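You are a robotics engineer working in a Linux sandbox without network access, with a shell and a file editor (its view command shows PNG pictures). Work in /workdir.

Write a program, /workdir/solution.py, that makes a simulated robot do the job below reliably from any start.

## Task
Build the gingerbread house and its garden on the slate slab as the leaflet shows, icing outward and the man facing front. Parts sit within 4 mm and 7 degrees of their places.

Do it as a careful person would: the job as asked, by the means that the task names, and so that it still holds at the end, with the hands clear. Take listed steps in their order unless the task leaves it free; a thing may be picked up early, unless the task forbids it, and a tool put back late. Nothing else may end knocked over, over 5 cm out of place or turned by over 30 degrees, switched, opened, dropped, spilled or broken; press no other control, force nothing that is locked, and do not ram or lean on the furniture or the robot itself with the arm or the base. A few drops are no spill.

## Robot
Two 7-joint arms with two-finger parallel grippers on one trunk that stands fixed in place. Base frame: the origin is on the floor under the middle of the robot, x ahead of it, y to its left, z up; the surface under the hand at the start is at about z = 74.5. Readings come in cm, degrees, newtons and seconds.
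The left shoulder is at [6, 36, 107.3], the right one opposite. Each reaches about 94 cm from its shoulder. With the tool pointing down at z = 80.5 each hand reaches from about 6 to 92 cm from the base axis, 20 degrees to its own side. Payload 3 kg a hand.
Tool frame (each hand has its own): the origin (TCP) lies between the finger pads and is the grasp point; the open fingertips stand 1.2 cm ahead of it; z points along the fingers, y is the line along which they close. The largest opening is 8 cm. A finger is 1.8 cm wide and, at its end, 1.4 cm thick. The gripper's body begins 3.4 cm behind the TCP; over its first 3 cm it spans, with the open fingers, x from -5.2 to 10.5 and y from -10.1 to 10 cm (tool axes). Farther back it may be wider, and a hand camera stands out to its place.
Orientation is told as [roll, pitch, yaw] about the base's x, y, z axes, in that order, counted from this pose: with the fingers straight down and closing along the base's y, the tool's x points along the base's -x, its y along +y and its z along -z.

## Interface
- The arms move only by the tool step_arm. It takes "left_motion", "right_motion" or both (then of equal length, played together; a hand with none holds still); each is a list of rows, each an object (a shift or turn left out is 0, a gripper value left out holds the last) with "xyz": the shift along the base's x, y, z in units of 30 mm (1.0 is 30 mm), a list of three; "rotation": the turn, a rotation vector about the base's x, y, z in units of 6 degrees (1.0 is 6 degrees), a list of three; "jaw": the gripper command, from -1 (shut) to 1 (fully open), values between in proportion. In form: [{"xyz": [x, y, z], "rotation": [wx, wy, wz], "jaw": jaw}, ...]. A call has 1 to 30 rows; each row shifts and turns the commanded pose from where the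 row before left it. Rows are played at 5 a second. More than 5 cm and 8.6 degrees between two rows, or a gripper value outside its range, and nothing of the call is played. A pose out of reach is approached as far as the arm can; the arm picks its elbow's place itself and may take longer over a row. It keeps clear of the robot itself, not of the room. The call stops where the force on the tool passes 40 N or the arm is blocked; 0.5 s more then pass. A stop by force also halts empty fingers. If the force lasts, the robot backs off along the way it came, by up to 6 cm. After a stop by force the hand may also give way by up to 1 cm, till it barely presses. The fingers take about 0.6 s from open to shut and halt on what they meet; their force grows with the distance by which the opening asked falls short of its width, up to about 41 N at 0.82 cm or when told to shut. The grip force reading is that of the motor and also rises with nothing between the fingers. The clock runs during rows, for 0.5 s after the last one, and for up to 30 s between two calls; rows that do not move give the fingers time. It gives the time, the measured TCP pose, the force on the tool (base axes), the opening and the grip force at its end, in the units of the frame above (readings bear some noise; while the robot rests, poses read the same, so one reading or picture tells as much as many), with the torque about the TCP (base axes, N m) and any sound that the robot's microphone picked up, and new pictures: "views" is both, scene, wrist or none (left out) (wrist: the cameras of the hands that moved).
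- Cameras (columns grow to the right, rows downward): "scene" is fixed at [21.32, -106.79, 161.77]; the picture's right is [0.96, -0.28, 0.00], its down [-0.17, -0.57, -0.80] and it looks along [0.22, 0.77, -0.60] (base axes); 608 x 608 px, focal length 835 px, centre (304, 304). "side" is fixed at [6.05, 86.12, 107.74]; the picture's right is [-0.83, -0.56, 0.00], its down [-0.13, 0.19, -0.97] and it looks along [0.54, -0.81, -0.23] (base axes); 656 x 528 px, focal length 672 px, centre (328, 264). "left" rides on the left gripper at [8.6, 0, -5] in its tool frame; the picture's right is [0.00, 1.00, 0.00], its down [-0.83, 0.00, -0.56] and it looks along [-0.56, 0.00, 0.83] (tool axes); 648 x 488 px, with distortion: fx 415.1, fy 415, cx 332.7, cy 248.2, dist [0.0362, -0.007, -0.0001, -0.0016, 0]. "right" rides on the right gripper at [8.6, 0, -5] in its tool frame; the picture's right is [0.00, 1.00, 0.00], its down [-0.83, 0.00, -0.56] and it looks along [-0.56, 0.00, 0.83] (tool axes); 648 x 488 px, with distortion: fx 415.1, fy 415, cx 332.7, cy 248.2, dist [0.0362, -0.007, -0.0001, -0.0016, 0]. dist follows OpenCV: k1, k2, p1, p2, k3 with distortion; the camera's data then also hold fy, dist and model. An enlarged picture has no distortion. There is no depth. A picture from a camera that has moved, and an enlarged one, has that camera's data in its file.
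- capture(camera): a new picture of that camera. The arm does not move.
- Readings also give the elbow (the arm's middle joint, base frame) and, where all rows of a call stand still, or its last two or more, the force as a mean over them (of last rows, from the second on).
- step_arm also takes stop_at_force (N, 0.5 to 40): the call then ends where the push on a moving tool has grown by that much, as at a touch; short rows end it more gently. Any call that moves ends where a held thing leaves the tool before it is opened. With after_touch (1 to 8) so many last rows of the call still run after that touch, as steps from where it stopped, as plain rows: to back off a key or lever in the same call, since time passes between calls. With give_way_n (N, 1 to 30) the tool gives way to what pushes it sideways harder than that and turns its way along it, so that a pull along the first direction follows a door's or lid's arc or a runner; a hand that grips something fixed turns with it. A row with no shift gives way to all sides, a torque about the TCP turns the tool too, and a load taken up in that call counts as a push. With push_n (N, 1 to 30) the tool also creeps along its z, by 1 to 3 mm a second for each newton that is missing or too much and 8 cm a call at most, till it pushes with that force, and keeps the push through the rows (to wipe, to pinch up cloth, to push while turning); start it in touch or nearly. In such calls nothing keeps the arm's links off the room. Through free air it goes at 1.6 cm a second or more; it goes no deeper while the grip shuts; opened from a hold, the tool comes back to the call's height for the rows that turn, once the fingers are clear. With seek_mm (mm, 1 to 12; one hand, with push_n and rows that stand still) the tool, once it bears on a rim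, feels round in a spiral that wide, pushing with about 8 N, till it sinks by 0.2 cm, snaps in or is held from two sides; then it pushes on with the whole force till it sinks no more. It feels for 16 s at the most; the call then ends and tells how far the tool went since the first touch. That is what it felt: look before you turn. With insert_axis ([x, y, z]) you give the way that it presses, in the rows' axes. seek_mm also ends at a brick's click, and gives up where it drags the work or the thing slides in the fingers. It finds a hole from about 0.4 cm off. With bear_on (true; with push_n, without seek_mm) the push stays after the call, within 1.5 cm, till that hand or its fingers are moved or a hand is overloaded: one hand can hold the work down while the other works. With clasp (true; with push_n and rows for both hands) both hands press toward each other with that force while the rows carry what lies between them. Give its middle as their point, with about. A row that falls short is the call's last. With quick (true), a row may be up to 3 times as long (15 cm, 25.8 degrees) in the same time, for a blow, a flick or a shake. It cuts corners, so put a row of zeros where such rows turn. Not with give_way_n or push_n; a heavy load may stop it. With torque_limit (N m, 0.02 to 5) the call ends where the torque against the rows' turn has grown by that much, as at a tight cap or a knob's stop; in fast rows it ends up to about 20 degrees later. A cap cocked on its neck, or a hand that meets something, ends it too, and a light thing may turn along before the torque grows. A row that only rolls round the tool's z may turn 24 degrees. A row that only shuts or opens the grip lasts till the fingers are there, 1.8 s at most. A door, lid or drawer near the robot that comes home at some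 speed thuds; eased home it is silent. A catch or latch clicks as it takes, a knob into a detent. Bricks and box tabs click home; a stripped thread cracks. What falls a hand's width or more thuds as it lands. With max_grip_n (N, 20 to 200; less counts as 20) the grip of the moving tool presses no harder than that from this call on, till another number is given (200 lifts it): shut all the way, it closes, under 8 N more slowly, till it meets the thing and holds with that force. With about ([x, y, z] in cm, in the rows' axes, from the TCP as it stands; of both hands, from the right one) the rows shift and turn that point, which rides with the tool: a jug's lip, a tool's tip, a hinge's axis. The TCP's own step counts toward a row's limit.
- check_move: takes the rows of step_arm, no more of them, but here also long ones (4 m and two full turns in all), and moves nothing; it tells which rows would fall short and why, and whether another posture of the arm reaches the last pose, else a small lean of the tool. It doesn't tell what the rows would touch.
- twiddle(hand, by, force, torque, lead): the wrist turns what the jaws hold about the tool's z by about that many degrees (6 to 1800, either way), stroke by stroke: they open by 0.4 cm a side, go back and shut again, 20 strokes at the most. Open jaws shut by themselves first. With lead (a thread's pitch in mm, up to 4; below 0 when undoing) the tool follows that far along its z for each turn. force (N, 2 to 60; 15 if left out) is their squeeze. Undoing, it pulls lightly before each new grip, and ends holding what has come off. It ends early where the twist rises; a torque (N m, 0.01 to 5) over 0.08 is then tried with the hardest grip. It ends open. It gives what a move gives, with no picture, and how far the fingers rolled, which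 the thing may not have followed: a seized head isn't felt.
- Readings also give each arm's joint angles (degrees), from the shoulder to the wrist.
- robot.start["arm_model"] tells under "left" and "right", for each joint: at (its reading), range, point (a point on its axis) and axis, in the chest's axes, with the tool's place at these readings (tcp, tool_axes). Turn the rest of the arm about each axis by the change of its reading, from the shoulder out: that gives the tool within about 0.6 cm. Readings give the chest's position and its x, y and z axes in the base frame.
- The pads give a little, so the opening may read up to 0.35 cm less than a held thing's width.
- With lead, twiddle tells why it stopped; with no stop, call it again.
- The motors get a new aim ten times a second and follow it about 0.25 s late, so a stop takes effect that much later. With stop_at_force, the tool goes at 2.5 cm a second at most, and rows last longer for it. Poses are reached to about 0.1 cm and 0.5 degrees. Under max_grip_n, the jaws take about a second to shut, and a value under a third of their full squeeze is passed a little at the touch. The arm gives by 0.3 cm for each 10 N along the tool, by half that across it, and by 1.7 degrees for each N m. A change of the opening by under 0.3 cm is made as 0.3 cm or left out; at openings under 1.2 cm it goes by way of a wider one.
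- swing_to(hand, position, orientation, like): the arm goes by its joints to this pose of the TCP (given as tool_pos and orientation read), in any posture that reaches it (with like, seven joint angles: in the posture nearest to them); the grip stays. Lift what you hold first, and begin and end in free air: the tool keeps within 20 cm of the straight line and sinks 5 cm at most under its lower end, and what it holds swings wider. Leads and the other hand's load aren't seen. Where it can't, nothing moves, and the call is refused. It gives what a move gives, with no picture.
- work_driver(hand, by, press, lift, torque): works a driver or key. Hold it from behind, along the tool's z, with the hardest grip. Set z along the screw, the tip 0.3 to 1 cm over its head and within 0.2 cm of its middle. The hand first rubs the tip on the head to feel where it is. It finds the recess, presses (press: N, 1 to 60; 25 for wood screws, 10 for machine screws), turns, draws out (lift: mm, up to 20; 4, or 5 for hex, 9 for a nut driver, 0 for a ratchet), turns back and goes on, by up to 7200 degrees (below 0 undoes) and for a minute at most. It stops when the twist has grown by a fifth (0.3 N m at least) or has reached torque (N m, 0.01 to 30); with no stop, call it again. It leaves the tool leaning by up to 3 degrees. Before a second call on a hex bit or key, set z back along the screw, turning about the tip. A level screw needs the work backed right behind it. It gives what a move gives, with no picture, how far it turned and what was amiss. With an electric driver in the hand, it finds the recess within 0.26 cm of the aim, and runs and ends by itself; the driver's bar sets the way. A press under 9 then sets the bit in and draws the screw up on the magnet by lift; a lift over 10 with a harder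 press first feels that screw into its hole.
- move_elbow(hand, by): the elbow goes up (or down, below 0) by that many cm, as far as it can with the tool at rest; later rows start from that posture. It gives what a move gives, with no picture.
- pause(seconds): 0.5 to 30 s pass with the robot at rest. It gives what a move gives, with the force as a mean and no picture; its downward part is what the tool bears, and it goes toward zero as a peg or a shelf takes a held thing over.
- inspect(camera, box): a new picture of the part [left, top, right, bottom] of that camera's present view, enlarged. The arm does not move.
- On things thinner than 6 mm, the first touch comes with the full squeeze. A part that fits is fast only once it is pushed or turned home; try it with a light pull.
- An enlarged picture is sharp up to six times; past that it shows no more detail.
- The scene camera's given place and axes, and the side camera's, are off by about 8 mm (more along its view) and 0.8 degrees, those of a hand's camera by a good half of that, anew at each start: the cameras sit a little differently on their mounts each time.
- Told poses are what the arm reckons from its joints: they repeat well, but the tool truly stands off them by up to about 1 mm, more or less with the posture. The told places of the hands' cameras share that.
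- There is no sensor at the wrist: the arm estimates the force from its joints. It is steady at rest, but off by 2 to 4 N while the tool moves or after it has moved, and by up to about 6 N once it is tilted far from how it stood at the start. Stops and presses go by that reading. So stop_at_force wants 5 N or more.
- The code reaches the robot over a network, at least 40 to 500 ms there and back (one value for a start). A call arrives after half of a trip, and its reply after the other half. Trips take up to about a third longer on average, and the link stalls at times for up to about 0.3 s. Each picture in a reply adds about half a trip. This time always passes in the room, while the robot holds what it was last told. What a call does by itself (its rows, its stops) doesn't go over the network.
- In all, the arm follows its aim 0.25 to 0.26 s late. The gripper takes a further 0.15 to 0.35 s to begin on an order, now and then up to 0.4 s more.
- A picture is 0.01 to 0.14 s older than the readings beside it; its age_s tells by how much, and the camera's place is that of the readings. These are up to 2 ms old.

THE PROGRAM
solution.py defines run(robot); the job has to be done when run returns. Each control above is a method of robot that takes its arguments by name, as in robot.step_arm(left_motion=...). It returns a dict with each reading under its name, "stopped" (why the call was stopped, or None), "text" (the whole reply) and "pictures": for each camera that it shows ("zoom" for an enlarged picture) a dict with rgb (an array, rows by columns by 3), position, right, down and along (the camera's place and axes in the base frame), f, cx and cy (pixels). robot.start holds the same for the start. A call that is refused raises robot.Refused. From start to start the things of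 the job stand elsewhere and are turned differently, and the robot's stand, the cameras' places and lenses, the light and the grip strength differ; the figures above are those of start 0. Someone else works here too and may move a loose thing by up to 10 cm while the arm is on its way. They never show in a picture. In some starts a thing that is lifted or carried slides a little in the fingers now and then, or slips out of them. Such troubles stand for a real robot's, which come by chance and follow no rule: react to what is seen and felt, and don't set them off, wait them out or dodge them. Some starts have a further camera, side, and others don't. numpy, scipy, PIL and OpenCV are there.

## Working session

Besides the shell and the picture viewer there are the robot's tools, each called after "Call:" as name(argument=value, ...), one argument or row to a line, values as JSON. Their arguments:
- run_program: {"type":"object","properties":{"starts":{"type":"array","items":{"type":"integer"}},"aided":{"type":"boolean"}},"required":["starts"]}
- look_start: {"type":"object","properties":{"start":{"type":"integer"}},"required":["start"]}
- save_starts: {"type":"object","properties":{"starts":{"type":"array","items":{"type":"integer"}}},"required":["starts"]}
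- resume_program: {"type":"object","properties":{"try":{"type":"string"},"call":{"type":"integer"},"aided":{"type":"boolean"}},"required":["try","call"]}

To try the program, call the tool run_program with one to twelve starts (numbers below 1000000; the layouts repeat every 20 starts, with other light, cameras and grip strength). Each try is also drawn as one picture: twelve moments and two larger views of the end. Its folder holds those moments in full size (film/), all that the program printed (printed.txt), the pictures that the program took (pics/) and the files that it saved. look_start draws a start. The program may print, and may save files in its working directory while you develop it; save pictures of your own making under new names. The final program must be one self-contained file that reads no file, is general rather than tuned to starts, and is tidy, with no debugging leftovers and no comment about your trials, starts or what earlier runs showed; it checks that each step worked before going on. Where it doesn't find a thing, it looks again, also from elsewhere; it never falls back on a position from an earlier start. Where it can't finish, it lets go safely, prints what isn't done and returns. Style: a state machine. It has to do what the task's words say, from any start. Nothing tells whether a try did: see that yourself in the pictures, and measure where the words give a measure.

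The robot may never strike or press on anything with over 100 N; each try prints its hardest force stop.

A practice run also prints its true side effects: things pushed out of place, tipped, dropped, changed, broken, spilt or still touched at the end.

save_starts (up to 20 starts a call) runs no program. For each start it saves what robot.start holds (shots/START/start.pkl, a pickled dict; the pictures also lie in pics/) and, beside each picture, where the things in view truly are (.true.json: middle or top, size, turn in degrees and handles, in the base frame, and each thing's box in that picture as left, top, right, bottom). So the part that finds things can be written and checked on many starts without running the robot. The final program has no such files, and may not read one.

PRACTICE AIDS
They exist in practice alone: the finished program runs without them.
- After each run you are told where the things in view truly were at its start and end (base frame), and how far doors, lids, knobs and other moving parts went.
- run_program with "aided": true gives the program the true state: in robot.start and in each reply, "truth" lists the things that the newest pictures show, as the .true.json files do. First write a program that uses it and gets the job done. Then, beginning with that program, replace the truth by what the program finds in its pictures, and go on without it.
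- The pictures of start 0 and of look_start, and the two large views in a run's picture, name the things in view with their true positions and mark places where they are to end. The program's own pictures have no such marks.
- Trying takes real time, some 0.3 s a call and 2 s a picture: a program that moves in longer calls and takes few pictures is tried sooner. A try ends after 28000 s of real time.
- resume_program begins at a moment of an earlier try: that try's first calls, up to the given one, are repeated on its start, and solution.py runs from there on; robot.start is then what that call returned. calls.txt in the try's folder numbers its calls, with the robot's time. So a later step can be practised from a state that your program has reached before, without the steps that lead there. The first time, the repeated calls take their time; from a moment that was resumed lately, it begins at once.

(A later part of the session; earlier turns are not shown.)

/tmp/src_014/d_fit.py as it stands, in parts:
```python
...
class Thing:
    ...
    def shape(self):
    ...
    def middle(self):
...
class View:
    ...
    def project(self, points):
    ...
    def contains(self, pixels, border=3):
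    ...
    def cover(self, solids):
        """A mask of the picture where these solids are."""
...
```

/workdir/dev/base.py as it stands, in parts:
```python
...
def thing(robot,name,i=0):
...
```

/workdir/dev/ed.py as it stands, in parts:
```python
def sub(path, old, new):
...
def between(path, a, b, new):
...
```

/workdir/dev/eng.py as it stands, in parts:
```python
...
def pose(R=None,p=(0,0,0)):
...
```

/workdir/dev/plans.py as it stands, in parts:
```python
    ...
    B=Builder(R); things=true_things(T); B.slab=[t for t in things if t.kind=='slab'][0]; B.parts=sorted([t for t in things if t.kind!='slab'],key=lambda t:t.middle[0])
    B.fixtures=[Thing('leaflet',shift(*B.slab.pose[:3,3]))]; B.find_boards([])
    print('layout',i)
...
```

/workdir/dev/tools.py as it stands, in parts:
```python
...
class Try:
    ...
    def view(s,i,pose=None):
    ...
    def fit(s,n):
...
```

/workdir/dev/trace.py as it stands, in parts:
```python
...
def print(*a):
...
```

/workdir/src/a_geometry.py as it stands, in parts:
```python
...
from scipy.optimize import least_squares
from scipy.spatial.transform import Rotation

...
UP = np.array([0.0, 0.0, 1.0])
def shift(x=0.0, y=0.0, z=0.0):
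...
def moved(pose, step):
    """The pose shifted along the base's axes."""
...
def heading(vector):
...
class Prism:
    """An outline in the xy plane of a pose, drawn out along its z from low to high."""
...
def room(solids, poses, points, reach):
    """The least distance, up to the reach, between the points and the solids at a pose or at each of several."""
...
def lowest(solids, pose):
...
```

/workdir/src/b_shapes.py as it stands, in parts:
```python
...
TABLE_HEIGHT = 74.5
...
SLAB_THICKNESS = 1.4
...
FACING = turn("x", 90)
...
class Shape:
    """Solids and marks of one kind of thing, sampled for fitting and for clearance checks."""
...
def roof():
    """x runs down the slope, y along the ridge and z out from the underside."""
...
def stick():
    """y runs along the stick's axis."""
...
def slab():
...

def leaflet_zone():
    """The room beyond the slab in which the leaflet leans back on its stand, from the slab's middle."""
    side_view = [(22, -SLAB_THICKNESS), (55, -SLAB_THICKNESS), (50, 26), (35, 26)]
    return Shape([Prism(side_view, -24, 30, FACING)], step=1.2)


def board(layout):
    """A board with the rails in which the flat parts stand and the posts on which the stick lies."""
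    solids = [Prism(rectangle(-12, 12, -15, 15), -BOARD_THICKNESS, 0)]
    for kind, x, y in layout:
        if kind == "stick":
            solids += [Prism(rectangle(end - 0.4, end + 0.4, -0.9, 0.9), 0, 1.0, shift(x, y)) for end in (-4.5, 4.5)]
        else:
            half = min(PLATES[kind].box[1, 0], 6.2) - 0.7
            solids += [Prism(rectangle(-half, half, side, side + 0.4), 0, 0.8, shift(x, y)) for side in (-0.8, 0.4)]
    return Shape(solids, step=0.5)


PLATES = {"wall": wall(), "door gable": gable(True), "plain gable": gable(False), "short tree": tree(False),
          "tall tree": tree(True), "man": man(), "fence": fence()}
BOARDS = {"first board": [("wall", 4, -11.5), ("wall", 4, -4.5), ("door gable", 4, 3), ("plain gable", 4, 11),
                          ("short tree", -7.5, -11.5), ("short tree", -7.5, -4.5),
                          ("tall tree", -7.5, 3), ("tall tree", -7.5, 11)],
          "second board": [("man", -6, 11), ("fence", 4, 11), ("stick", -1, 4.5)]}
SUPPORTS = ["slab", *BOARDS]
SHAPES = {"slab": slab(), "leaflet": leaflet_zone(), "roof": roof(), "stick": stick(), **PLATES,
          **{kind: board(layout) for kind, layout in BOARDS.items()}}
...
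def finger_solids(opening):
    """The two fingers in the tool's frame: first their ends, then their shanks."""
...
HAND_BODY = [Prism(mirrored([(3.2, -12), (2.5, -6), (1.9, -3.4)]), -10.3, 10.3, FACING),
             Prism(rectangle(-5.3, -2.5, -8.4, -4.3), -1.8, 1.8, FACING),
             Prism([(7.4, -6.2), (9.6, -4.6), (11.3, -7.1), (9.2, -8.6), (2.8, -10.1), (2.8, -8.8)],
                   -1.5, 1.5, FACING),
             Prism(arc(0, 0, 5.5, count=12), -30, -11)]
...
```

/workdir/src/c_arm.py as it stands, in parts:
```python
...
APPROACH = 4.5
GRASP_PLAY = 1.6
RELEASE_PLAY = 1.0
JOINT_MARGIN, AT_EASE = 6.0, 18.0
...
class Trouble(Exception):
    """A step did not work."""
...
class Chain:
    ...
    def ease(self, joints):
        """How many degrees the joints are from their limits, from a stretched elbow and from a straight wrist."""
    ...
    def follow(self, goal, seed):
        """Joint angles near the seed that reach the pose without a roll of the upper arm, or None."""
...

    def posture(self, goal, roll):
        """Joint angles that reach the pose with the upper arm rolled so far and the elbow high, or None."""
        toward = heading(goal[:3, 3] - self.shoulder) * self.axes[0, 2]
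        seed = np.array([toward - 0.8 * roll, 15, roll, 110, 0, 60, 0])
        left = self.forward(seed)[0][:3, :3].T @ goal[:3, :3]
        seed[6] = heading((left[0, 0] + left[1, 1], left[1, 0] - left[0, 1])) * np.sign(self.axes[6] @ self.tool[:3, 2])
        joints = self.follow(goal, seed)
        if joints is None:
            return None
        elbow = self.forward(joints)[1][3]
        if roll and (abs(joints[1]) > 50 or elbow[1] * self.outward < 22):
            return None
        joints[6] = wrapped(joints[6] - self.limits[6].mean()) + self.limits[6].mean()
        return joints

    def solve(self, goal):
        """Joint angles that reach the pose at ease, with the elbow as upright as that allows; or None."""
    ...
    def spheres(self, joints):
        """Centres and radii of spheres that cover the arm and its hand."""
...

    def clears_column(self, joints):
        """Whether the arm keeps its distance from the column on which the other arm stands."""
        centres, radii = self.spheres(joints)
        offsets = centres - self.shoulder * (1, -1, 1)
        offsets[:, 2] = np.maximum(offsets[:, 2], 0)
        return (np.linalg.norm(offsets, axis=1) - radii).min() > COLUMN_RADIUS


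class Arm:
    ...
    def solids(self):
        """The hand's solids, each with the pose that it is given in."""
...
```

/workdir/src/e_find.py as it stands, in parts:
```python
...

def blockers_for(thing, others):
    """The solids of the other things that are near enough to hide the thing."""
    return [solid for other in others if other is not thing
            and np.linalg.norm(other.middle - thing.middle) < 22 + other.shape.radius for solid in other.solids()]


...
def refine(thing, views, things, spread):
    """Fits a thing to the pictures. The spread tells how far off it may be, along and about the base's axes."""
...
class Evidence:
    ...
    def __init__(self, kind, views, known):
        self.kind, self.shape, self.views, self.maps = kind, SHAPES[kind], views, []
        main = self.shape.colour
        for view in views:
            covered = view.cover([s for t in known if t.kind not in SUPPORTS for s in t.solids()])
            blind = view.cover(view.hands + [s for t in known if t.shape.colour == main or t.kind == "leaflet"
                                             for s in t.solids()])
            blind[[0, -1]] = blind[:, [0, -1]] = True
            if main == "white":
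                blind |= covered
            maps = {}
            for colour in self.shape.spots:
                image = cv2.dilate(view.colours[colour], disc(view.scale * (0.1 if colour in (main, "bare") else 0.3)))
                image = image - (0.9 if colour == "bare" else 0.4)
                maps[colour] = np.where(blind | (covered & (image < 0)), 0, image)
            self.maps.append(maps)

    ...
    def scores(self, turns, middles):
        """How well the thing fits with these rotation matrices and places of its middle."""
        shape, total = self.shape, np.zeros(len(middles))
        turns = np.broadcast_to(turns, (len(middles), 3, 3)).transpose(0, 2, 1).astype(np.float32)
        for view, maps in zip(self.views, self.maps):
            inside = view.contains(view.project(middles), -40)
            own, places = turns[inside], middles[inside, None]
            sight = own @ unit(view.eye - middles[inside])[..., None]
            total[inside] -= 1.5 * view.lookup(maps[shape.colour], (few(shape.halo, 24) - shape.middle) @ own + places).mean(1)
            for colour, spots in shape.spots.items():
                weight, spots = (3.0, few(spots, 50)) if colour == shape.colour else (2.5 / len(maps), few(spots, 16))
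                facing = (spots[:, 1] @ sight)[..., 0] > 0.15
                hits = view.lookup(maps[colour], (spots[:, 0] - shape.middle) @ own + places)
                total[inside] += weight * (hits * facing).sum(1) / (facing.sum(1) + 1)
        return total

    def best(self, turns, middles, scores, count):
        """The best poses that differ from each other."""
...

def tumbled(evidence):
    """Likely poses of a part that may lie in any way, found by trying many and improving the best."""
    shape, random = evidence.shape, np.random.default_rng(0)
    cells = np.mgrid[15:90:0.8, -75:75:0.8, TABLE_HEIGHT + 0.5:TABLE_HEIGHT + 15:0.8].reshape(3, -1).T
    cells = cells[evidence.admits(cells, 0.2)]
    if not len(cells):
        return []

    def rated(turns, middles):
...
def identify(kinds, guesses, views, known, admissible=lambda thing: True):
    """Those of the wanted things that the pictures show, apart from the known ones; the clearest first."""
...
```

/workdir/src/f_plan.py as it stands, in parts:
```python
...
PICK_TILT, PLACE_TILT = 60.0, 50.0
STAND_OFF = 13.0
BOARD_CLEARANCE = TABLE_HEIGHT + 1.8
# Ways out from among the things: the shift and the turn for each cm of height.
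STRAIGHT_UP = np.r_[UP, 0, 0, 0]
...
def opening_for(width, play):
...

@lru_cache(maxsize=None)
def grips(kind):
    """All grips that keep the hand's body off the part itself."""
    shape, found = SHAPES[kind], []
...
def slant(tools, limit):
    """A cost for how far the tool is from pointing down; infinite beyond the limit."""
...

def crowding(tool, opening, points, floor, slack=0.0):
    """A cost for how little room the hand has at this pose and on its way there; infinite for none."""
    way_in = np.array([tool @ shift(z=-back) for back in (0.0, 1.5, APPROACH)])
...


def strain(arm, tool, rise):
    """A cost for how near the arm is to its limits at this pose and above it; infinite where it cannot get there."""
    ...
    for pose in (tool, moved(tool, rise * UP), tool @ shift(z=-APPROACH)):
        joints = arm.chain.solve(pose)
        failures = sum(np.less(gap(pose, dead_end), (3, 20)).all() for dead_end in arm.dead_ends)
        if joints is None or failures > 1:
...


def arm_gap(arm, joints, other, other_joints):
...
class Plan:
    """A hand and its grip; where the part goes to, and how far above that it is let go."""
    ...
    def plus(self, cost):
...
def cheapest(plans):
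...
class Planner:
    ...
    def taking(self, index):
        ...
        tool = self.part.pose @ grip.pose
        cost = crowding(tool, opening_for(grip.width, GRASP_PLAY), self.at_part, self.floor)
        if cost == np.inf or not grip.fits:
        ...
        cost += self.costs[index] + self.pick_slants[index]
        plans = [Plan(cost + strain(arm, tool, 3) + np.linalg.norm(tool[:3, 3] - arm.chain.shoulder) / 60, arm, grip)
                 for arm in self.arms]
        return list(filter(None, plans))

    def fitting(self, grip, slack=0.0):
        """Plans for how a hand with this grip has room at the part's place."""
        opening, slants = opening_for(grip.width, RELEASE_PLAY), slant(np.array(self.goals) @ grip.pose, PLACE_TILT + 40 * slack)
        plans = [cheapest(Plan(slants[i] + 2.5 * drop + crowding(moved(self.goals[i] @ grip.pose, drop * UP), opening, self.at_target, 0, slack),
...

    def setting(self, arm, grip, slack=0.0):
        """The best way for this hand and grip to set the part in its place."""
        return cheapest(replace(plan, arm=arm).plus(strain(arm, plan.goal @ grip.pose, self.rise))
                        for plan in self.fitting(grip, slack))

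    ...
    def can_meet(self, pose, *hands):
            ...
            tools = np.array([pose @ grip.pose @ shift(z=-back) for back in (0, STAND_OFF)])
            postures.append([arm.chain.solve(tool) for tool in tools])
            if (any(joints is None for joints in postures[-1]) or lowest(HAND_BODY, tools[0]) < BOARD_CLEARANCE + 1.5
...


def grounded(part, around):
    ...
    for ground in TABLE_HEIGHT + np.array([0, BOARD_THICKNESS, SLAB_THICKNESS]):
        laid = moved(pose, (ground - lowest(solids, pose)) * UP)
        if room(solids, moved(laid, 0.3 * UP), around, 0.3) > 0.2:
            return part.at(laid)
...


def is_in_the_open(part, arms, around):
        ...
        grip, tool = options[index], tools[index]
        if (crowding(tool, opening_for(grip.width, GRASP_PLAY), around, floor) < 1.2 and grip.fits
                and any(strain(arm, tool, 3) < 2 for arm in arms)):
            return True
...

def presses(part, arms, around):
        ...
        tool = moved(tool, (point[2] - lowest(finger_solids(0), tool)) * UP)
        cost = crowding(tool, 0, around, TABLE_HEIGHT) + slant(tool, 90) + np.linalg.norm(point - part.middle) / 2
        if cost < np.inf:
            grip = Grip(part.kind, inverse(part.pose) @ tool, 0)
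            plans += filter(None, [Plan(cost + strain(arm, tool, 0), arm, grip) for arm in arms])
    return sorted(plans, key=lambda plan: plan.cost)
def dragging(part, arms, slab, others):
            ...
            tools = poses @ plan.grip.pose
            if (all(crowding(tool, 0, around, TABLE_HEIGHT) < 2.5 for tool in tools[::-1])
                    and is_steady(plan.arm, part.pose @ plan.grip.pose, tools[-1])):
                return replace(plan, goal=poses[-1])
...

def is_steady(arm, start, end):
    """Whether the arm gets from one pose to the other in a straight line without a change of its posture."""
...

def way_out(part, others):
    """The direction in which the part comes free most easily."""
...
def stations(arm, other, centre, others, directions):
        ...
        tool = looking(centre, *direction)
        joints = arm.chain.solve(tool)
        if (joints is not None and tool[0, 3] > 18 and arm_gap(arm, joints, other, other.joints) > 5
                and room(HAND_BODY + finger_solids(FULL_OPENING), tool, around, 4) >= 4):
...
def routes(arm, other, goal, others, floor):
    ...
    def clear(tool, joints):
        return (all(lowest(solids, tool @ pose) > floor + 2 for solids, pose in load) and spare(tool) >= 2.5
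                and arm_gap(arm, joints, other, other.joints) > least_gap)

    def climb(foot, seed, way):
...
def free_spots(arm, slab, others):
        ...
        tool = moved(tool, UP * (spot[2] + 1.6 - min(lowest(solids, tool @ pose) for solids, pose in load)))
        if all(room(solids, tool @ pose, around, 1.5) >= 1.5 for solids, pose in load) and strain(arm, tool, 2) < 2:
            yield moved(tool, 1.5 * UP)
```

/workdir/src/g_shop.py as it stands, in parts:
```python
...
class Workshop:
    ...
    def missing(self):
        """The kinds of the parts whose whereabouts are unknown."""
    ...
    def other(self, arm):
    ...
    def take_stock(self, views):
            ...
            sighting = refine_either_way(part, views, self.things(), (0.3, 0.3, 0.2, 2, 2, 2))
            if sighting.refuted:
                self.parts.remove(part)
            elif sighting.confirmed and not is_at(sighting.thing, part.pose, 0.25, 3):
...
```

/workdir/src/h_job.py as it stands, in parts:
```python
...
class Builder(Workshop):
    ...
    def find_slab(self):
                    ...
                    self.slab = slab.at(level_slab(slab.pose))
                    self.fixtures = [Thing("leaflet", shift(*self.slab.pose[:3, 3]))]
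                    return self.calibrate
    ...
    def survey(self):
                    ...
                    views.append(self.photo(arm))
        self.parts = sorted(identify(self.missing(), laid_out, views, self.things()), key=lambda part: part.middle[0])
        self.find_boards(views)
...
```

View /tmp/s.png

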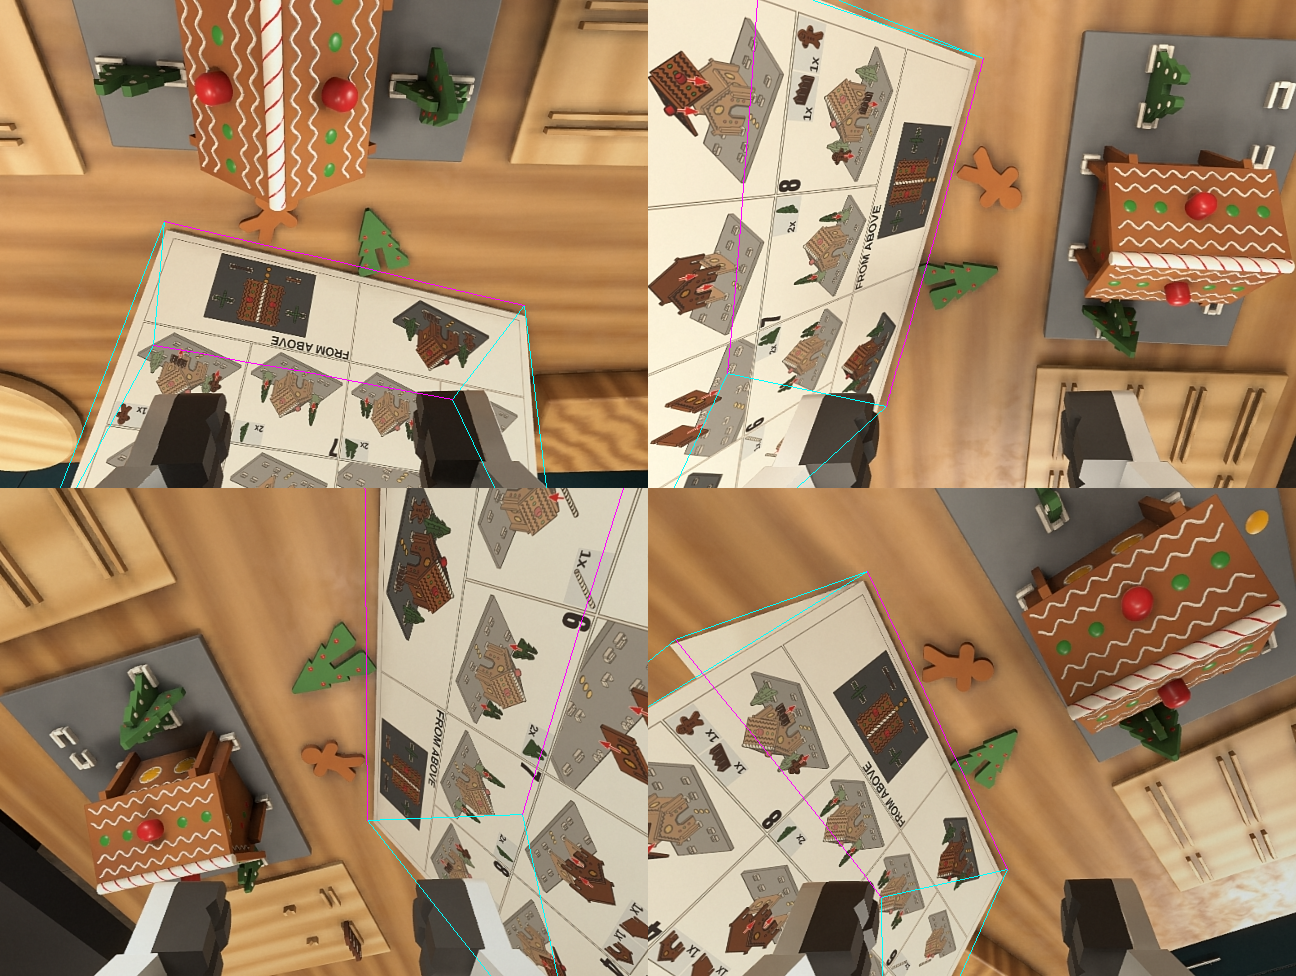

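View /tmp/s2.png

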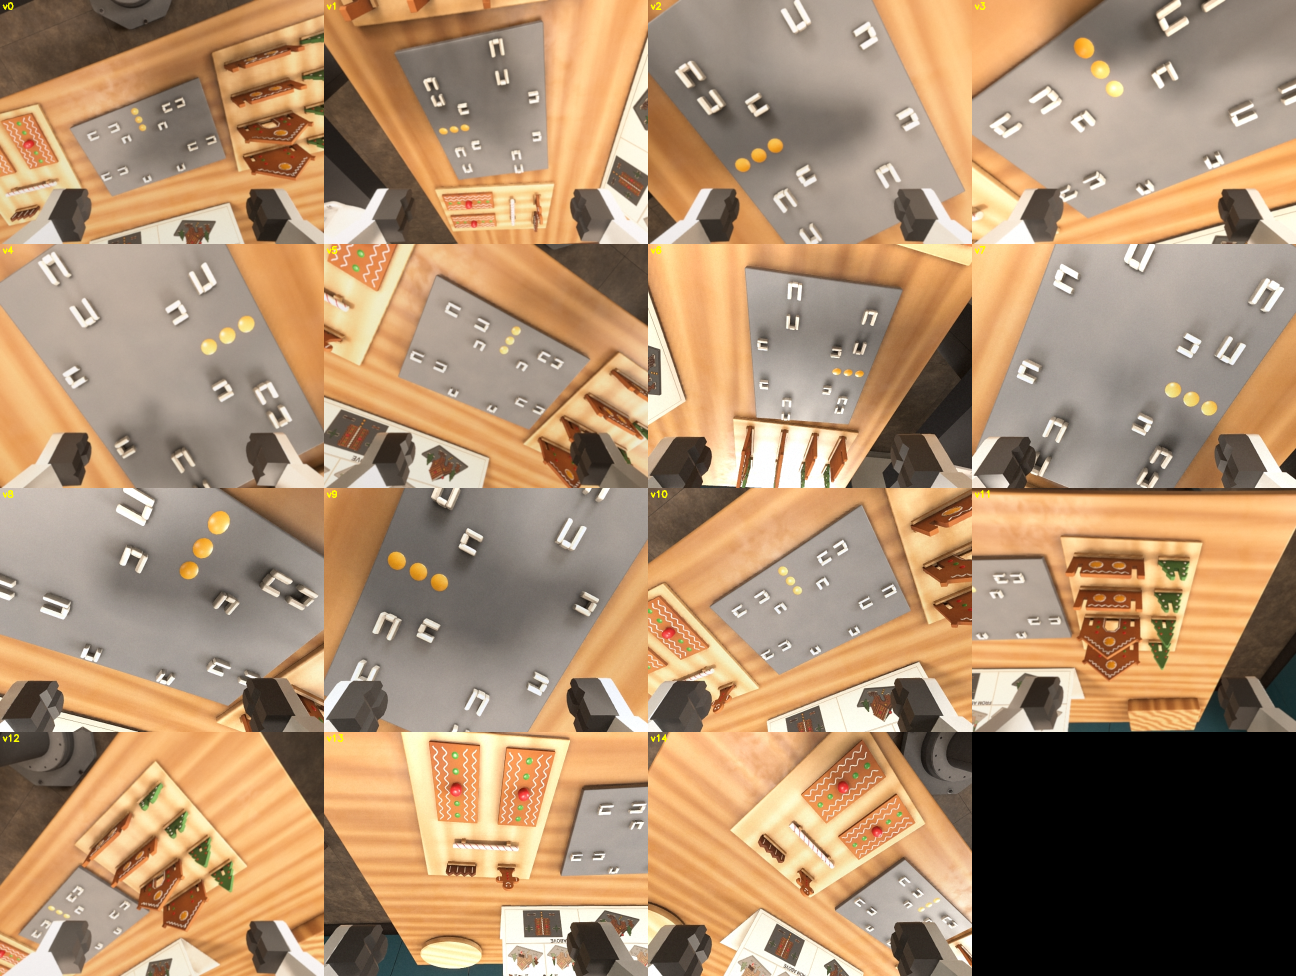

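```bash
cd /workdir && export PYTHONPATH=dev:$PYTHONPATH && cp -r src /tmp/src_016 && python3 - <<'EOF'
from ed import *
B,C,E,F,G,H=['src/'+n for n in ('b_shapes.py','c_arm.py','e_find.py','f_plan.py','g_shop.py','h_job.py')]
between(B,'def leaflet_zone():','def board(','''def leaflet():
    """x runs back from the foot of the sheet that faces the robot."""
    return Shape([Prism([(0, 0), (18.8, 0), (12.6, 26.5)], -21, 21, FACING, "grey")], step=1.2)


def leaflet_zone():
    """The room that is kept clear till the leaflet has been found, from the slab's middle."""
    side_view = [(20, -SLAB_THICKNESS), (55, -SLAB_THICKNESS), (50, 26), (33, 26)]
    return Shape([Prism(side_view, -26, 30, FACING, "grey")], step=1.2)


''')
between(B,'SHAPES = {','\n\n@lru_cache','''SHAPES = {"slab": slab(), "leaflet": leaflet(), "leaflet zone": leaflet_zone(), "roof": roof(), "stick": stick(),
          **PLATES, **{kind: board(layout) for kind, layout in BOARDS.items()}}
''')
sub(E,'''            blind = view.cover(view.hands + [s for t in known if t.shape.colour == main or t.kind == "leaflet"
                                             for s in t.solids()])''','''            alike = [thing for thing in known if thing.shape.colour == main or thing.kind.startswith("leaflet")]
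            blind = view.cover(view.hands + solids_of(alike))''')
sub(E,'''view.cover([s for t in known if t.kind not in SUPPORTS for s in t.solids()])''','''view.cover(solids_of(thing for thing in known if thing.kind not in SUPPORTS))''')
sub(E,'''def blockers_for(thing, others):
    """The solids of the other things that are near enough to hide the thing."""
    return [solid for other in others if other is not thing
            and np.linalg.norm(other.middle - thing.middle) < 22 + other.shape.radius for solid in other.solids()]
''','''def solids_of(things):
    return [solid for thing in things for solid in thing.solids()]


def blockers_for(thing, others):
    """The solids of the other things that are near enough to hide the thing."""
    return solids_of(other for other in others
                     if other is not thing and np.linalg.norm(other.middle - thing.middle) < 22 + other.shape.radius)
''')
sub(E,'view.contains(view.project(middles), -40)','view.contains(view.project(middles), -shape.radius * view.scale)')
sub(E,'''def tumbled(evidence):''','''def facing_the_robot(evidence):
    """Likely poses of the leaflet, each with its spread."""
    grid = np.mgrid[55:115:1.5, -35:35:1.5, -30:31:5].reshape(3, -1).T
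    turns = Rotation.from_rotvec(grid[:, 2:] * UP, degrees=True).as_matrix()
    middles = grid * (1, 1, 0) + (TABLE_HEIGHT + evidence.shape.middle[2]) * UP
    poses = evidence.best(turns, middles, evidence.scores(turns, middles), 5)
    return [(pose, (1, 1.2, 0.05, 0.1, 0.1, 3)) for pose in poses]


def tumbled(evidence):''')
sub(H,'Thing("leaflet", shift','Thing("leaflet zone", shift')
sub(H,'''        self.parts = sorted(identify(self.missing(), laid_out''','''        self.fixtures = identify(["leaflet"], facing_the_robot, views, [self.slab]) or self.fixtures
        self.parts = sorted(identify(self.missing(), laid_out''')
sub(H,'''        if sighting.refuted:
            raise Trouble(f"the {self.part.kind} is no longer''','''        if sighting.refuted or sighting.seen > 150 and not sighting.confirmed:
            raise Trouble(f"the {self.part.kind} is no longer''')

# arm links
sub(C,'''    def clears_column(self''','''    def link_room(self, joints, points):
        """The least distance between the points and the arm from its elbow to its wrist."""
        centres, radii = (values[5:14] for values in self.spheres(joints))
        points = points[points[:, 2] > centres[:, 2].min() - 12]
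        return (cdist(points, centres) - radii).min(initial=5.0)

    def clears_column(self''')
sub('src/a_geometry.py','from scipy.spatial.transform','from scipy.spatial.distance import cdist\nfrom scipy.spatial.transform')
sub(F,'''def strain(arm, tool, rise):''','''def posture(arm, tool, around):
    """Joint angles that reach the pose with the arm clear of the points, or None."""
    joints = arm.chain.solve(tool)
    return joints if joints is not None and arm.chain.link_room(joints, around) > LINK_ROOM else None


def strain(arm, tool, rise, around):''')
sub(F,'''        joints = arm.chain.solve(pose)
        failures''','''        joints = posture(arm, pose, around)
        failures''')
sub(F,'STAND_OFF = 13.0\n','STAND_OFF = 13.0\nLINK_ROOM = 2.5\n')
sub(F,'''        plans = [Plan(cost + strain(arm, tool, 3) + np.linalg.norm(tool[:3, 3] - arm.chain.shoulder) / 60, arm, grip)
                 for arm in self.arms]
        return list(filter(None, plans))''','''        plans = [Plan(cost + np.linalg.norm(tool[:3, 3] - arm.chain.shoulder) / 60, arm, grip) for arm in self.arms]
        return list(filter(None, (plan.plus(strain(plan.arm, tool, 3, self.around)) for plan in plans)))''')
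sub(F,'strain(arm, plan.goal @ grip.pose, self.rise)','strain(arm, plan.goal @ grip.pose, self.rise, self.around)')
sub(F,'postures.append([arm.chain.solve(tool) for tool in tools])','postures.append([posture(arm, tool, self.around) for tool in tools])')
sub(F,'strain(arm, tool, 3) < 2','strain(arm, tool, 3, around) < 2')
sub(F,'strain(arm, tool, 0), arm','strain(arm, tool, 0, around), arm')
sub(F,'''        joints = arm.chain.solve(tool)
        if (joints is not None and tool[0, 3]''','''        joints = posture(arm, tool, around)
        if (joints is not None and tool[0, 3]''')
sub(F,'''        if all(room(solids, tool @ pose, around, 1.5) >= 1.5 for solids, pose in load) and strain(arm, tool, 2) < 2:''','''        if (all(room(solids, tool @ pose, around, 1.5) >= 1.5 for solids, pose in load)
                and strain(arm, tool, 2, around) < 2):''')
sub(F,'''                and arm_gap(arm, joints, other, other.joints) > least_gap)''','''                and arm_gap(arm, joints, other, other.joints) > least_gap
                and arm.chain.link_room(joints, around) > LINK_ROOM)''')
sub(F,'is_steady(plan.arm, part.pose @ plan.grip.pose, tools[-1])','is_steady(plan.arm, part.pose @ plan.grip.pose, tools[-1], around)')
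between(F,'def is_steady(','def way_out(','''def is_steady(arm, start, end, around):
    """Whether the arm gets from one pose to the other in a straight line without a change of its posture."""
    first = arm.chain.solve(start)
    last = arm.chain.follow(end, first)
    return (arm.chain.ease(last) > JOINT_MARGIN and np.abs(last - first).max() < 110
            and arm.chain.clears_column(last) and arm.chain.link_room(last, around) > LINK_ROOM)


''')
# closed fingers
between(F,'def crowding(','def posture(','''def crowding(tool, width, play, points, floor, slack=0.0):
    """A cost for how little room the hand has, shut at this pose and open on its way there; infinite for none."""
    def too_tight():
        return fingers + slack <= 0.07 or body + slack <= 0.3

    way_in = np.array([tool @ shift(z=-back) for back in (0.0, 1.5, APPROACH)])
    opened, shut = (finger_solids(opening_for(width, extra)) for extra in (play, 0))
    body, fingers = lowest(HAND_BODY, tool) - BOARD_CLEARANCE + 0.8, lowest(opened, tool) - floor
    if not too_tight():
        body = min(body, room(HAND_BODY, way_in, points, 1.2).min())
    if not too_tight():
        fingers = min(fingers, room(opened, way_in, points, 0.4).min(), room(shut, tool, points, 0.4))
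    return np.inf if too_tight() else 2.5 * (1.2 - body) + 3 * (0.4 - fingers)


''')
sub(F,'crowding(tool, opening_for(grip.width, GRASP_PLAY), self.at_part, self.floor)','crowding(tool, grip.width, GRASP_PLAY, self.at_part, self.floor)')
sub(F,'crowding(tool, opening_for(grip.width, GRASP_PLAY), around, floor)','crowding(tool, grip.width, GRASP_PLAY, around, floor)')
sub(F,'cost = crowding(tool, 0, around, TABLE_HEIGHT) + slant(tool, 90) + np.linalg.norm(point - part.middle) / 2','cost = crowding(tool, 0, 0, around, TABLE_HEIGHT) + slant(tool, 90) + np.linalg.norm(point - part.middle) / 2')
sub(F,'all(crowding(tool, 0, around,','all(crowding(tool, 0, 0, around,')
between(F,'        opening, slants = opening_for(grip.width, RELEASE_PLAY), slant(','    def setting(','''        def plan(goal, drop):
            tool = moved(goal @ grip.pose, drop * UP)
            cost = crowding(tool, grip.width, RELEASE_PLAY, self.at_target, 0, slack) + 2.5 * drop
            return Plan(cost, None, grip, goal, drop)

        slants = slant(np.array(self.goals) @ grip.pose, PLACE_TILT + 40 * slack)
        plans = [cheapest(plan(self.goals[i], drop) for drop in (0.05, 0.35)).plus(slants[i])
                 for i in np.argsort(slants)[:6] if slants[i] < np.inf]
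        return list(filter(None, plans))

''')
sub(F,'''        laid = moved(pose, (ground - lowest(solids, pose)) * UP)
        if room(solids, moved(laid, 0.3 * UP), around, 0.3) > 0.2:''','''        laid = moved(pose, (ground - lowest(solids, pose)) * UP)
        if ground < lowest(solids, part.pose) + 0.4 and room(solids, moved(laid, 0.3 * UP), around, 0.3) > 0.2:''')
EOF
sed -i "s/Thing('leaflet',shift/Thing('leaflet zone',shift/" dev/plans.py dev/fallen.py
python3 - <<'EOF'
from tools import *
import glob
for run in sorted(glob.glob('runs/01[46]_*')):
    R=Try(run.split('/')[1]); k=[i for i,f in enumerate(R.log['fits']) if len(f.get('kinds',[]))==13][0]
    f,V,O=R.fit(k); t=time.time()
    F=identify(['leaflet'],facing_the_robot,V,O[:1])
    tr=[x for T in R.log.get('truth',{}).values() for x in T if 'leaflet' in x['name']]
    print(run[5:],[(x.middle[:2].round(1),round(heading(x.pose[:3,0])-90),round(refine(x,V,O[:1],(.1,)*6).merit,2)) for x in F],tr and (tr[0]['centre'][:2],tr[0]['yaw']),f'{time.time()-t:.0f}s',flush=True)
EOF
```

```text
014_start11 [(array([90.4, -6.1]), -88, np.float64(0.63))] ([90.6, -6.2], -88.0) 1s
014_start13 [(array([92.3, -2.2]), -85, np.float64(0.6))] ([92.5, -2.3], -85.0) 1s
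014_start14 [(array([76.1,  0.9]), -94, np.float64(0.69))] ([76.3, 0.9], -94.0) 1s
014_start16 [(array([ 75.8, -21.2]), -85, np.float64(0.45))] ([75.2, -12.3], -85.0) 1s
014_start17 [(array([80.2, -5.5]), -87, np.float64(0.61))] ([80.4, -5.5], -87.0) 1s
014_start18 [] ([86.8, -5.9], -89.0) 1s
014_start19 [(array([ 85.9, -11.3]), -94, np.float64(0.42))] ([85.6, -10.9], -94.0) 1s
014_start21 [] ([93.3, -19.1], -92.0) 1s
014_start22 [(array([86.9, -7.3]), -88, np.float64(0.61))] ([87.2, -7.4], -88.0) 1s
014_start23 [] ([84.4, 0.3], -94.0) 1s
014_start24 [(array([82.1, 11. ]), -107, np.float64(0.48))] ([82.9, 11.6], -107.0) 1s
014_start27 [(array([ 75.5, -12.3]), -87, np.float64(0.45))] ([75.4, -7.3], -87.0) 1s
016_start14 [] ([76.3, 0.9], -94.0) 1s
016_start16 [(array([ 75.8, -20.9]), -85, np.float64(0.45))] ([75.2, -12.3], -85.0) 1s
016_start20 [(array([85.7,  0.6]), -85, np.float64(0.67))] ([85.9, 0.6], -85.0) 1s
016_start23 [] ([84.4, 0.3], -94.0) 1s
016_start24 [(array([82.6, 11.8]), -107, np.float64(0.53))] ([82.9, 11.6], -107.0) 1s
016_start25 [(array([ 83.6, -14.5]), -92, np.float64(0.39))] ([84.0, -8.0], -92.0) 1s
016_start26 [(array([85.1,  3.7]), -78, np.float64(0.61))] ([85.5, 3.1], -78.0) 1s
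016_start27 [] ([75.4, -7.3], -87.0) 1s
016_start28 [] ([86.7, -12.6], -90.0) 1s
016_start29 [] ([89.2, -0.5], -95.0) 1s
016_start30 [] ([85.0, -6.5], -89.0) 1s
016_start31 [] ([90.6, -6.1], -87.0) 1s
```

```bash
cd /workdir && ls -la . src dev && wc -l src/* && cat build.sh
```

```text
.:
total 152
drwxr-xr-x  9 agent agent   4096 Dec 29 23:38 .
drwxr-xr-x 22 root  root    4096 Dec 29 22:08 ..
drwxr-xr-x  2 agent agent   4096 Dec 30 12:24 __pycache__
-rwxr-xr-x  1 agent agent    197 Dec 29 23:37 build.sh
drwxr-xr-x  2 agent agent   4096 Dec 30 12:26 dev
drwxr-xr-x  2 agent agent   4096 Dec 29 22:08 pics
drwxr-xr-x 67 agent agent   4096 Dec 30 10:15 runs
drwxr-xr-x 22 agent agent   4096 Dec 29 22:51 shots
-rw-r--r--  1 agent agent 106574 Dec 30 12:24 solution.py
drwxr-xr-x  2 agent agent   4096 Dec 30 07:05 src
drwxr-xr-x  3 agent agent   4096 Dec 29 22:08 start0

dev:
total 108
drwxr-xr-x 2 agent agent 4096 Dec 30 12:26 .
drwxr-xr-x 9 agent agent 4096 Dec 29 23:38 ..
-rw-r--r-- 1 agent agent 2405 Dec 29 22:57 base.py
-rw-r--r-- 1 agent agent 2249 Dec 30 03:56 bench.py
-rw-r--r-- 1 agent agent 2431 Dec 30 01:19 bundle.py
-rw-r--r-- 1 agent agent  330 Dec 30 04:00 ed.py
-rw-r--r-- 1 agent agent 2599 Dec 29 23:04 eng.py
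-rw-r--r-- 1 agent agent 2168 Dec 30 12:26 fallen.py
-rw-r--r-- 1 agent agent 2089 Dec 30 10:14 lay.py
-rw-r--r-- 1 agent agent  238 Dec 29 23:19 lib.py
-rw-r--r-- 1 agent agent  330 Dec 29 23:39 logsheet.py
-rw-r--r-- 1 agent agent  846 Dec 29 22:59 m1.py
-rw-r--r-- 1 agent agent 1508 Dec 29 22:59 m2.py
-rw-r--r-- 1 agent agent 2306 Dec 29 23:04 m3.py
-rw-r--r-- 1 agent agent  512 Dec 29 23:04 m4.py
-rw-r--r-- 1 agent agent 1581 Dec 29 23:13 m5.py
-rw-r--r-- 1 agent agent 1028 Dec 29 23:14 m6.py
-rw-r--r-- 1 agent agent 1030 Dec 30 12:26 plans.py
-rw-r--r-- 1 agent agent 1292 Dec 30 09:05 prep.py
-rw-r--r-- 1 agent agent  837 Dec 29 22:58 sheet.py
-rw-r--r-- 1 agent agent  287 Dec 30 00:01 show.py
-rw-r--r-- 1 agent agent  876 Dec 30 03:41 squeeze.py
-rw-r--r-- 1 agent agent 1955 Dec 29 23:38 survey.py
-rw-r--r-- 1 agent agent 6244 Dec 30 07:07 tools.py
-rw-r--r-- 1 agent agent 6564 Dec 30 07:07 trace.py

src:
total 128
drwxr-xr-x 2 agent agent  4096 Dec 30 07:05 .
drwxr-xr-x 9 agent agent  4096 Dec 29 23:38 ..
-rw-r--r-- 1 agent agent  8536 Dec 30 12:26 a_geometry.py
-rw-r--r-- 1 agent agent 11622 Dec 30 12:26 b_shapes.py
-rw-r--r-- 1 agent agent 10656 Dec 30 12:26 c_arm.py
-rw-r--r-- 1 agent agent 11305 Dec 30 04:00 d_fit.py
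-rw-r--r-- 1 agent agent 15443 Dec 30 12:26 e_find.py
-rw-r--r-- 1 agent agent 24963 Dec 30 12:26 f_plan.py
-rw-r--r-- 1 agent agent 10830 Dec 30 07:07 g_shop.py
-rw-r--r-- 1 agent agent 15226 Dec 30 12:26 h_job.py
   220 src/a_geometry.py
   258 src/b_shapes.py
   229 src/c_arm.py
   232 src/d_fit.py
   293 src/e_find.py
   468 src/f_plan.py
   230 src/g_shop.py
   352 src/h_job.py
  2282 total
#!/bin/sh
# build.sh [dev file ...]: concatenates the sources (and dev extras) into solution.py
cd /workdir; cat src/*.py "$@" > solution.py; python3 -m py_compile solution.py && wc -l solution.py
```

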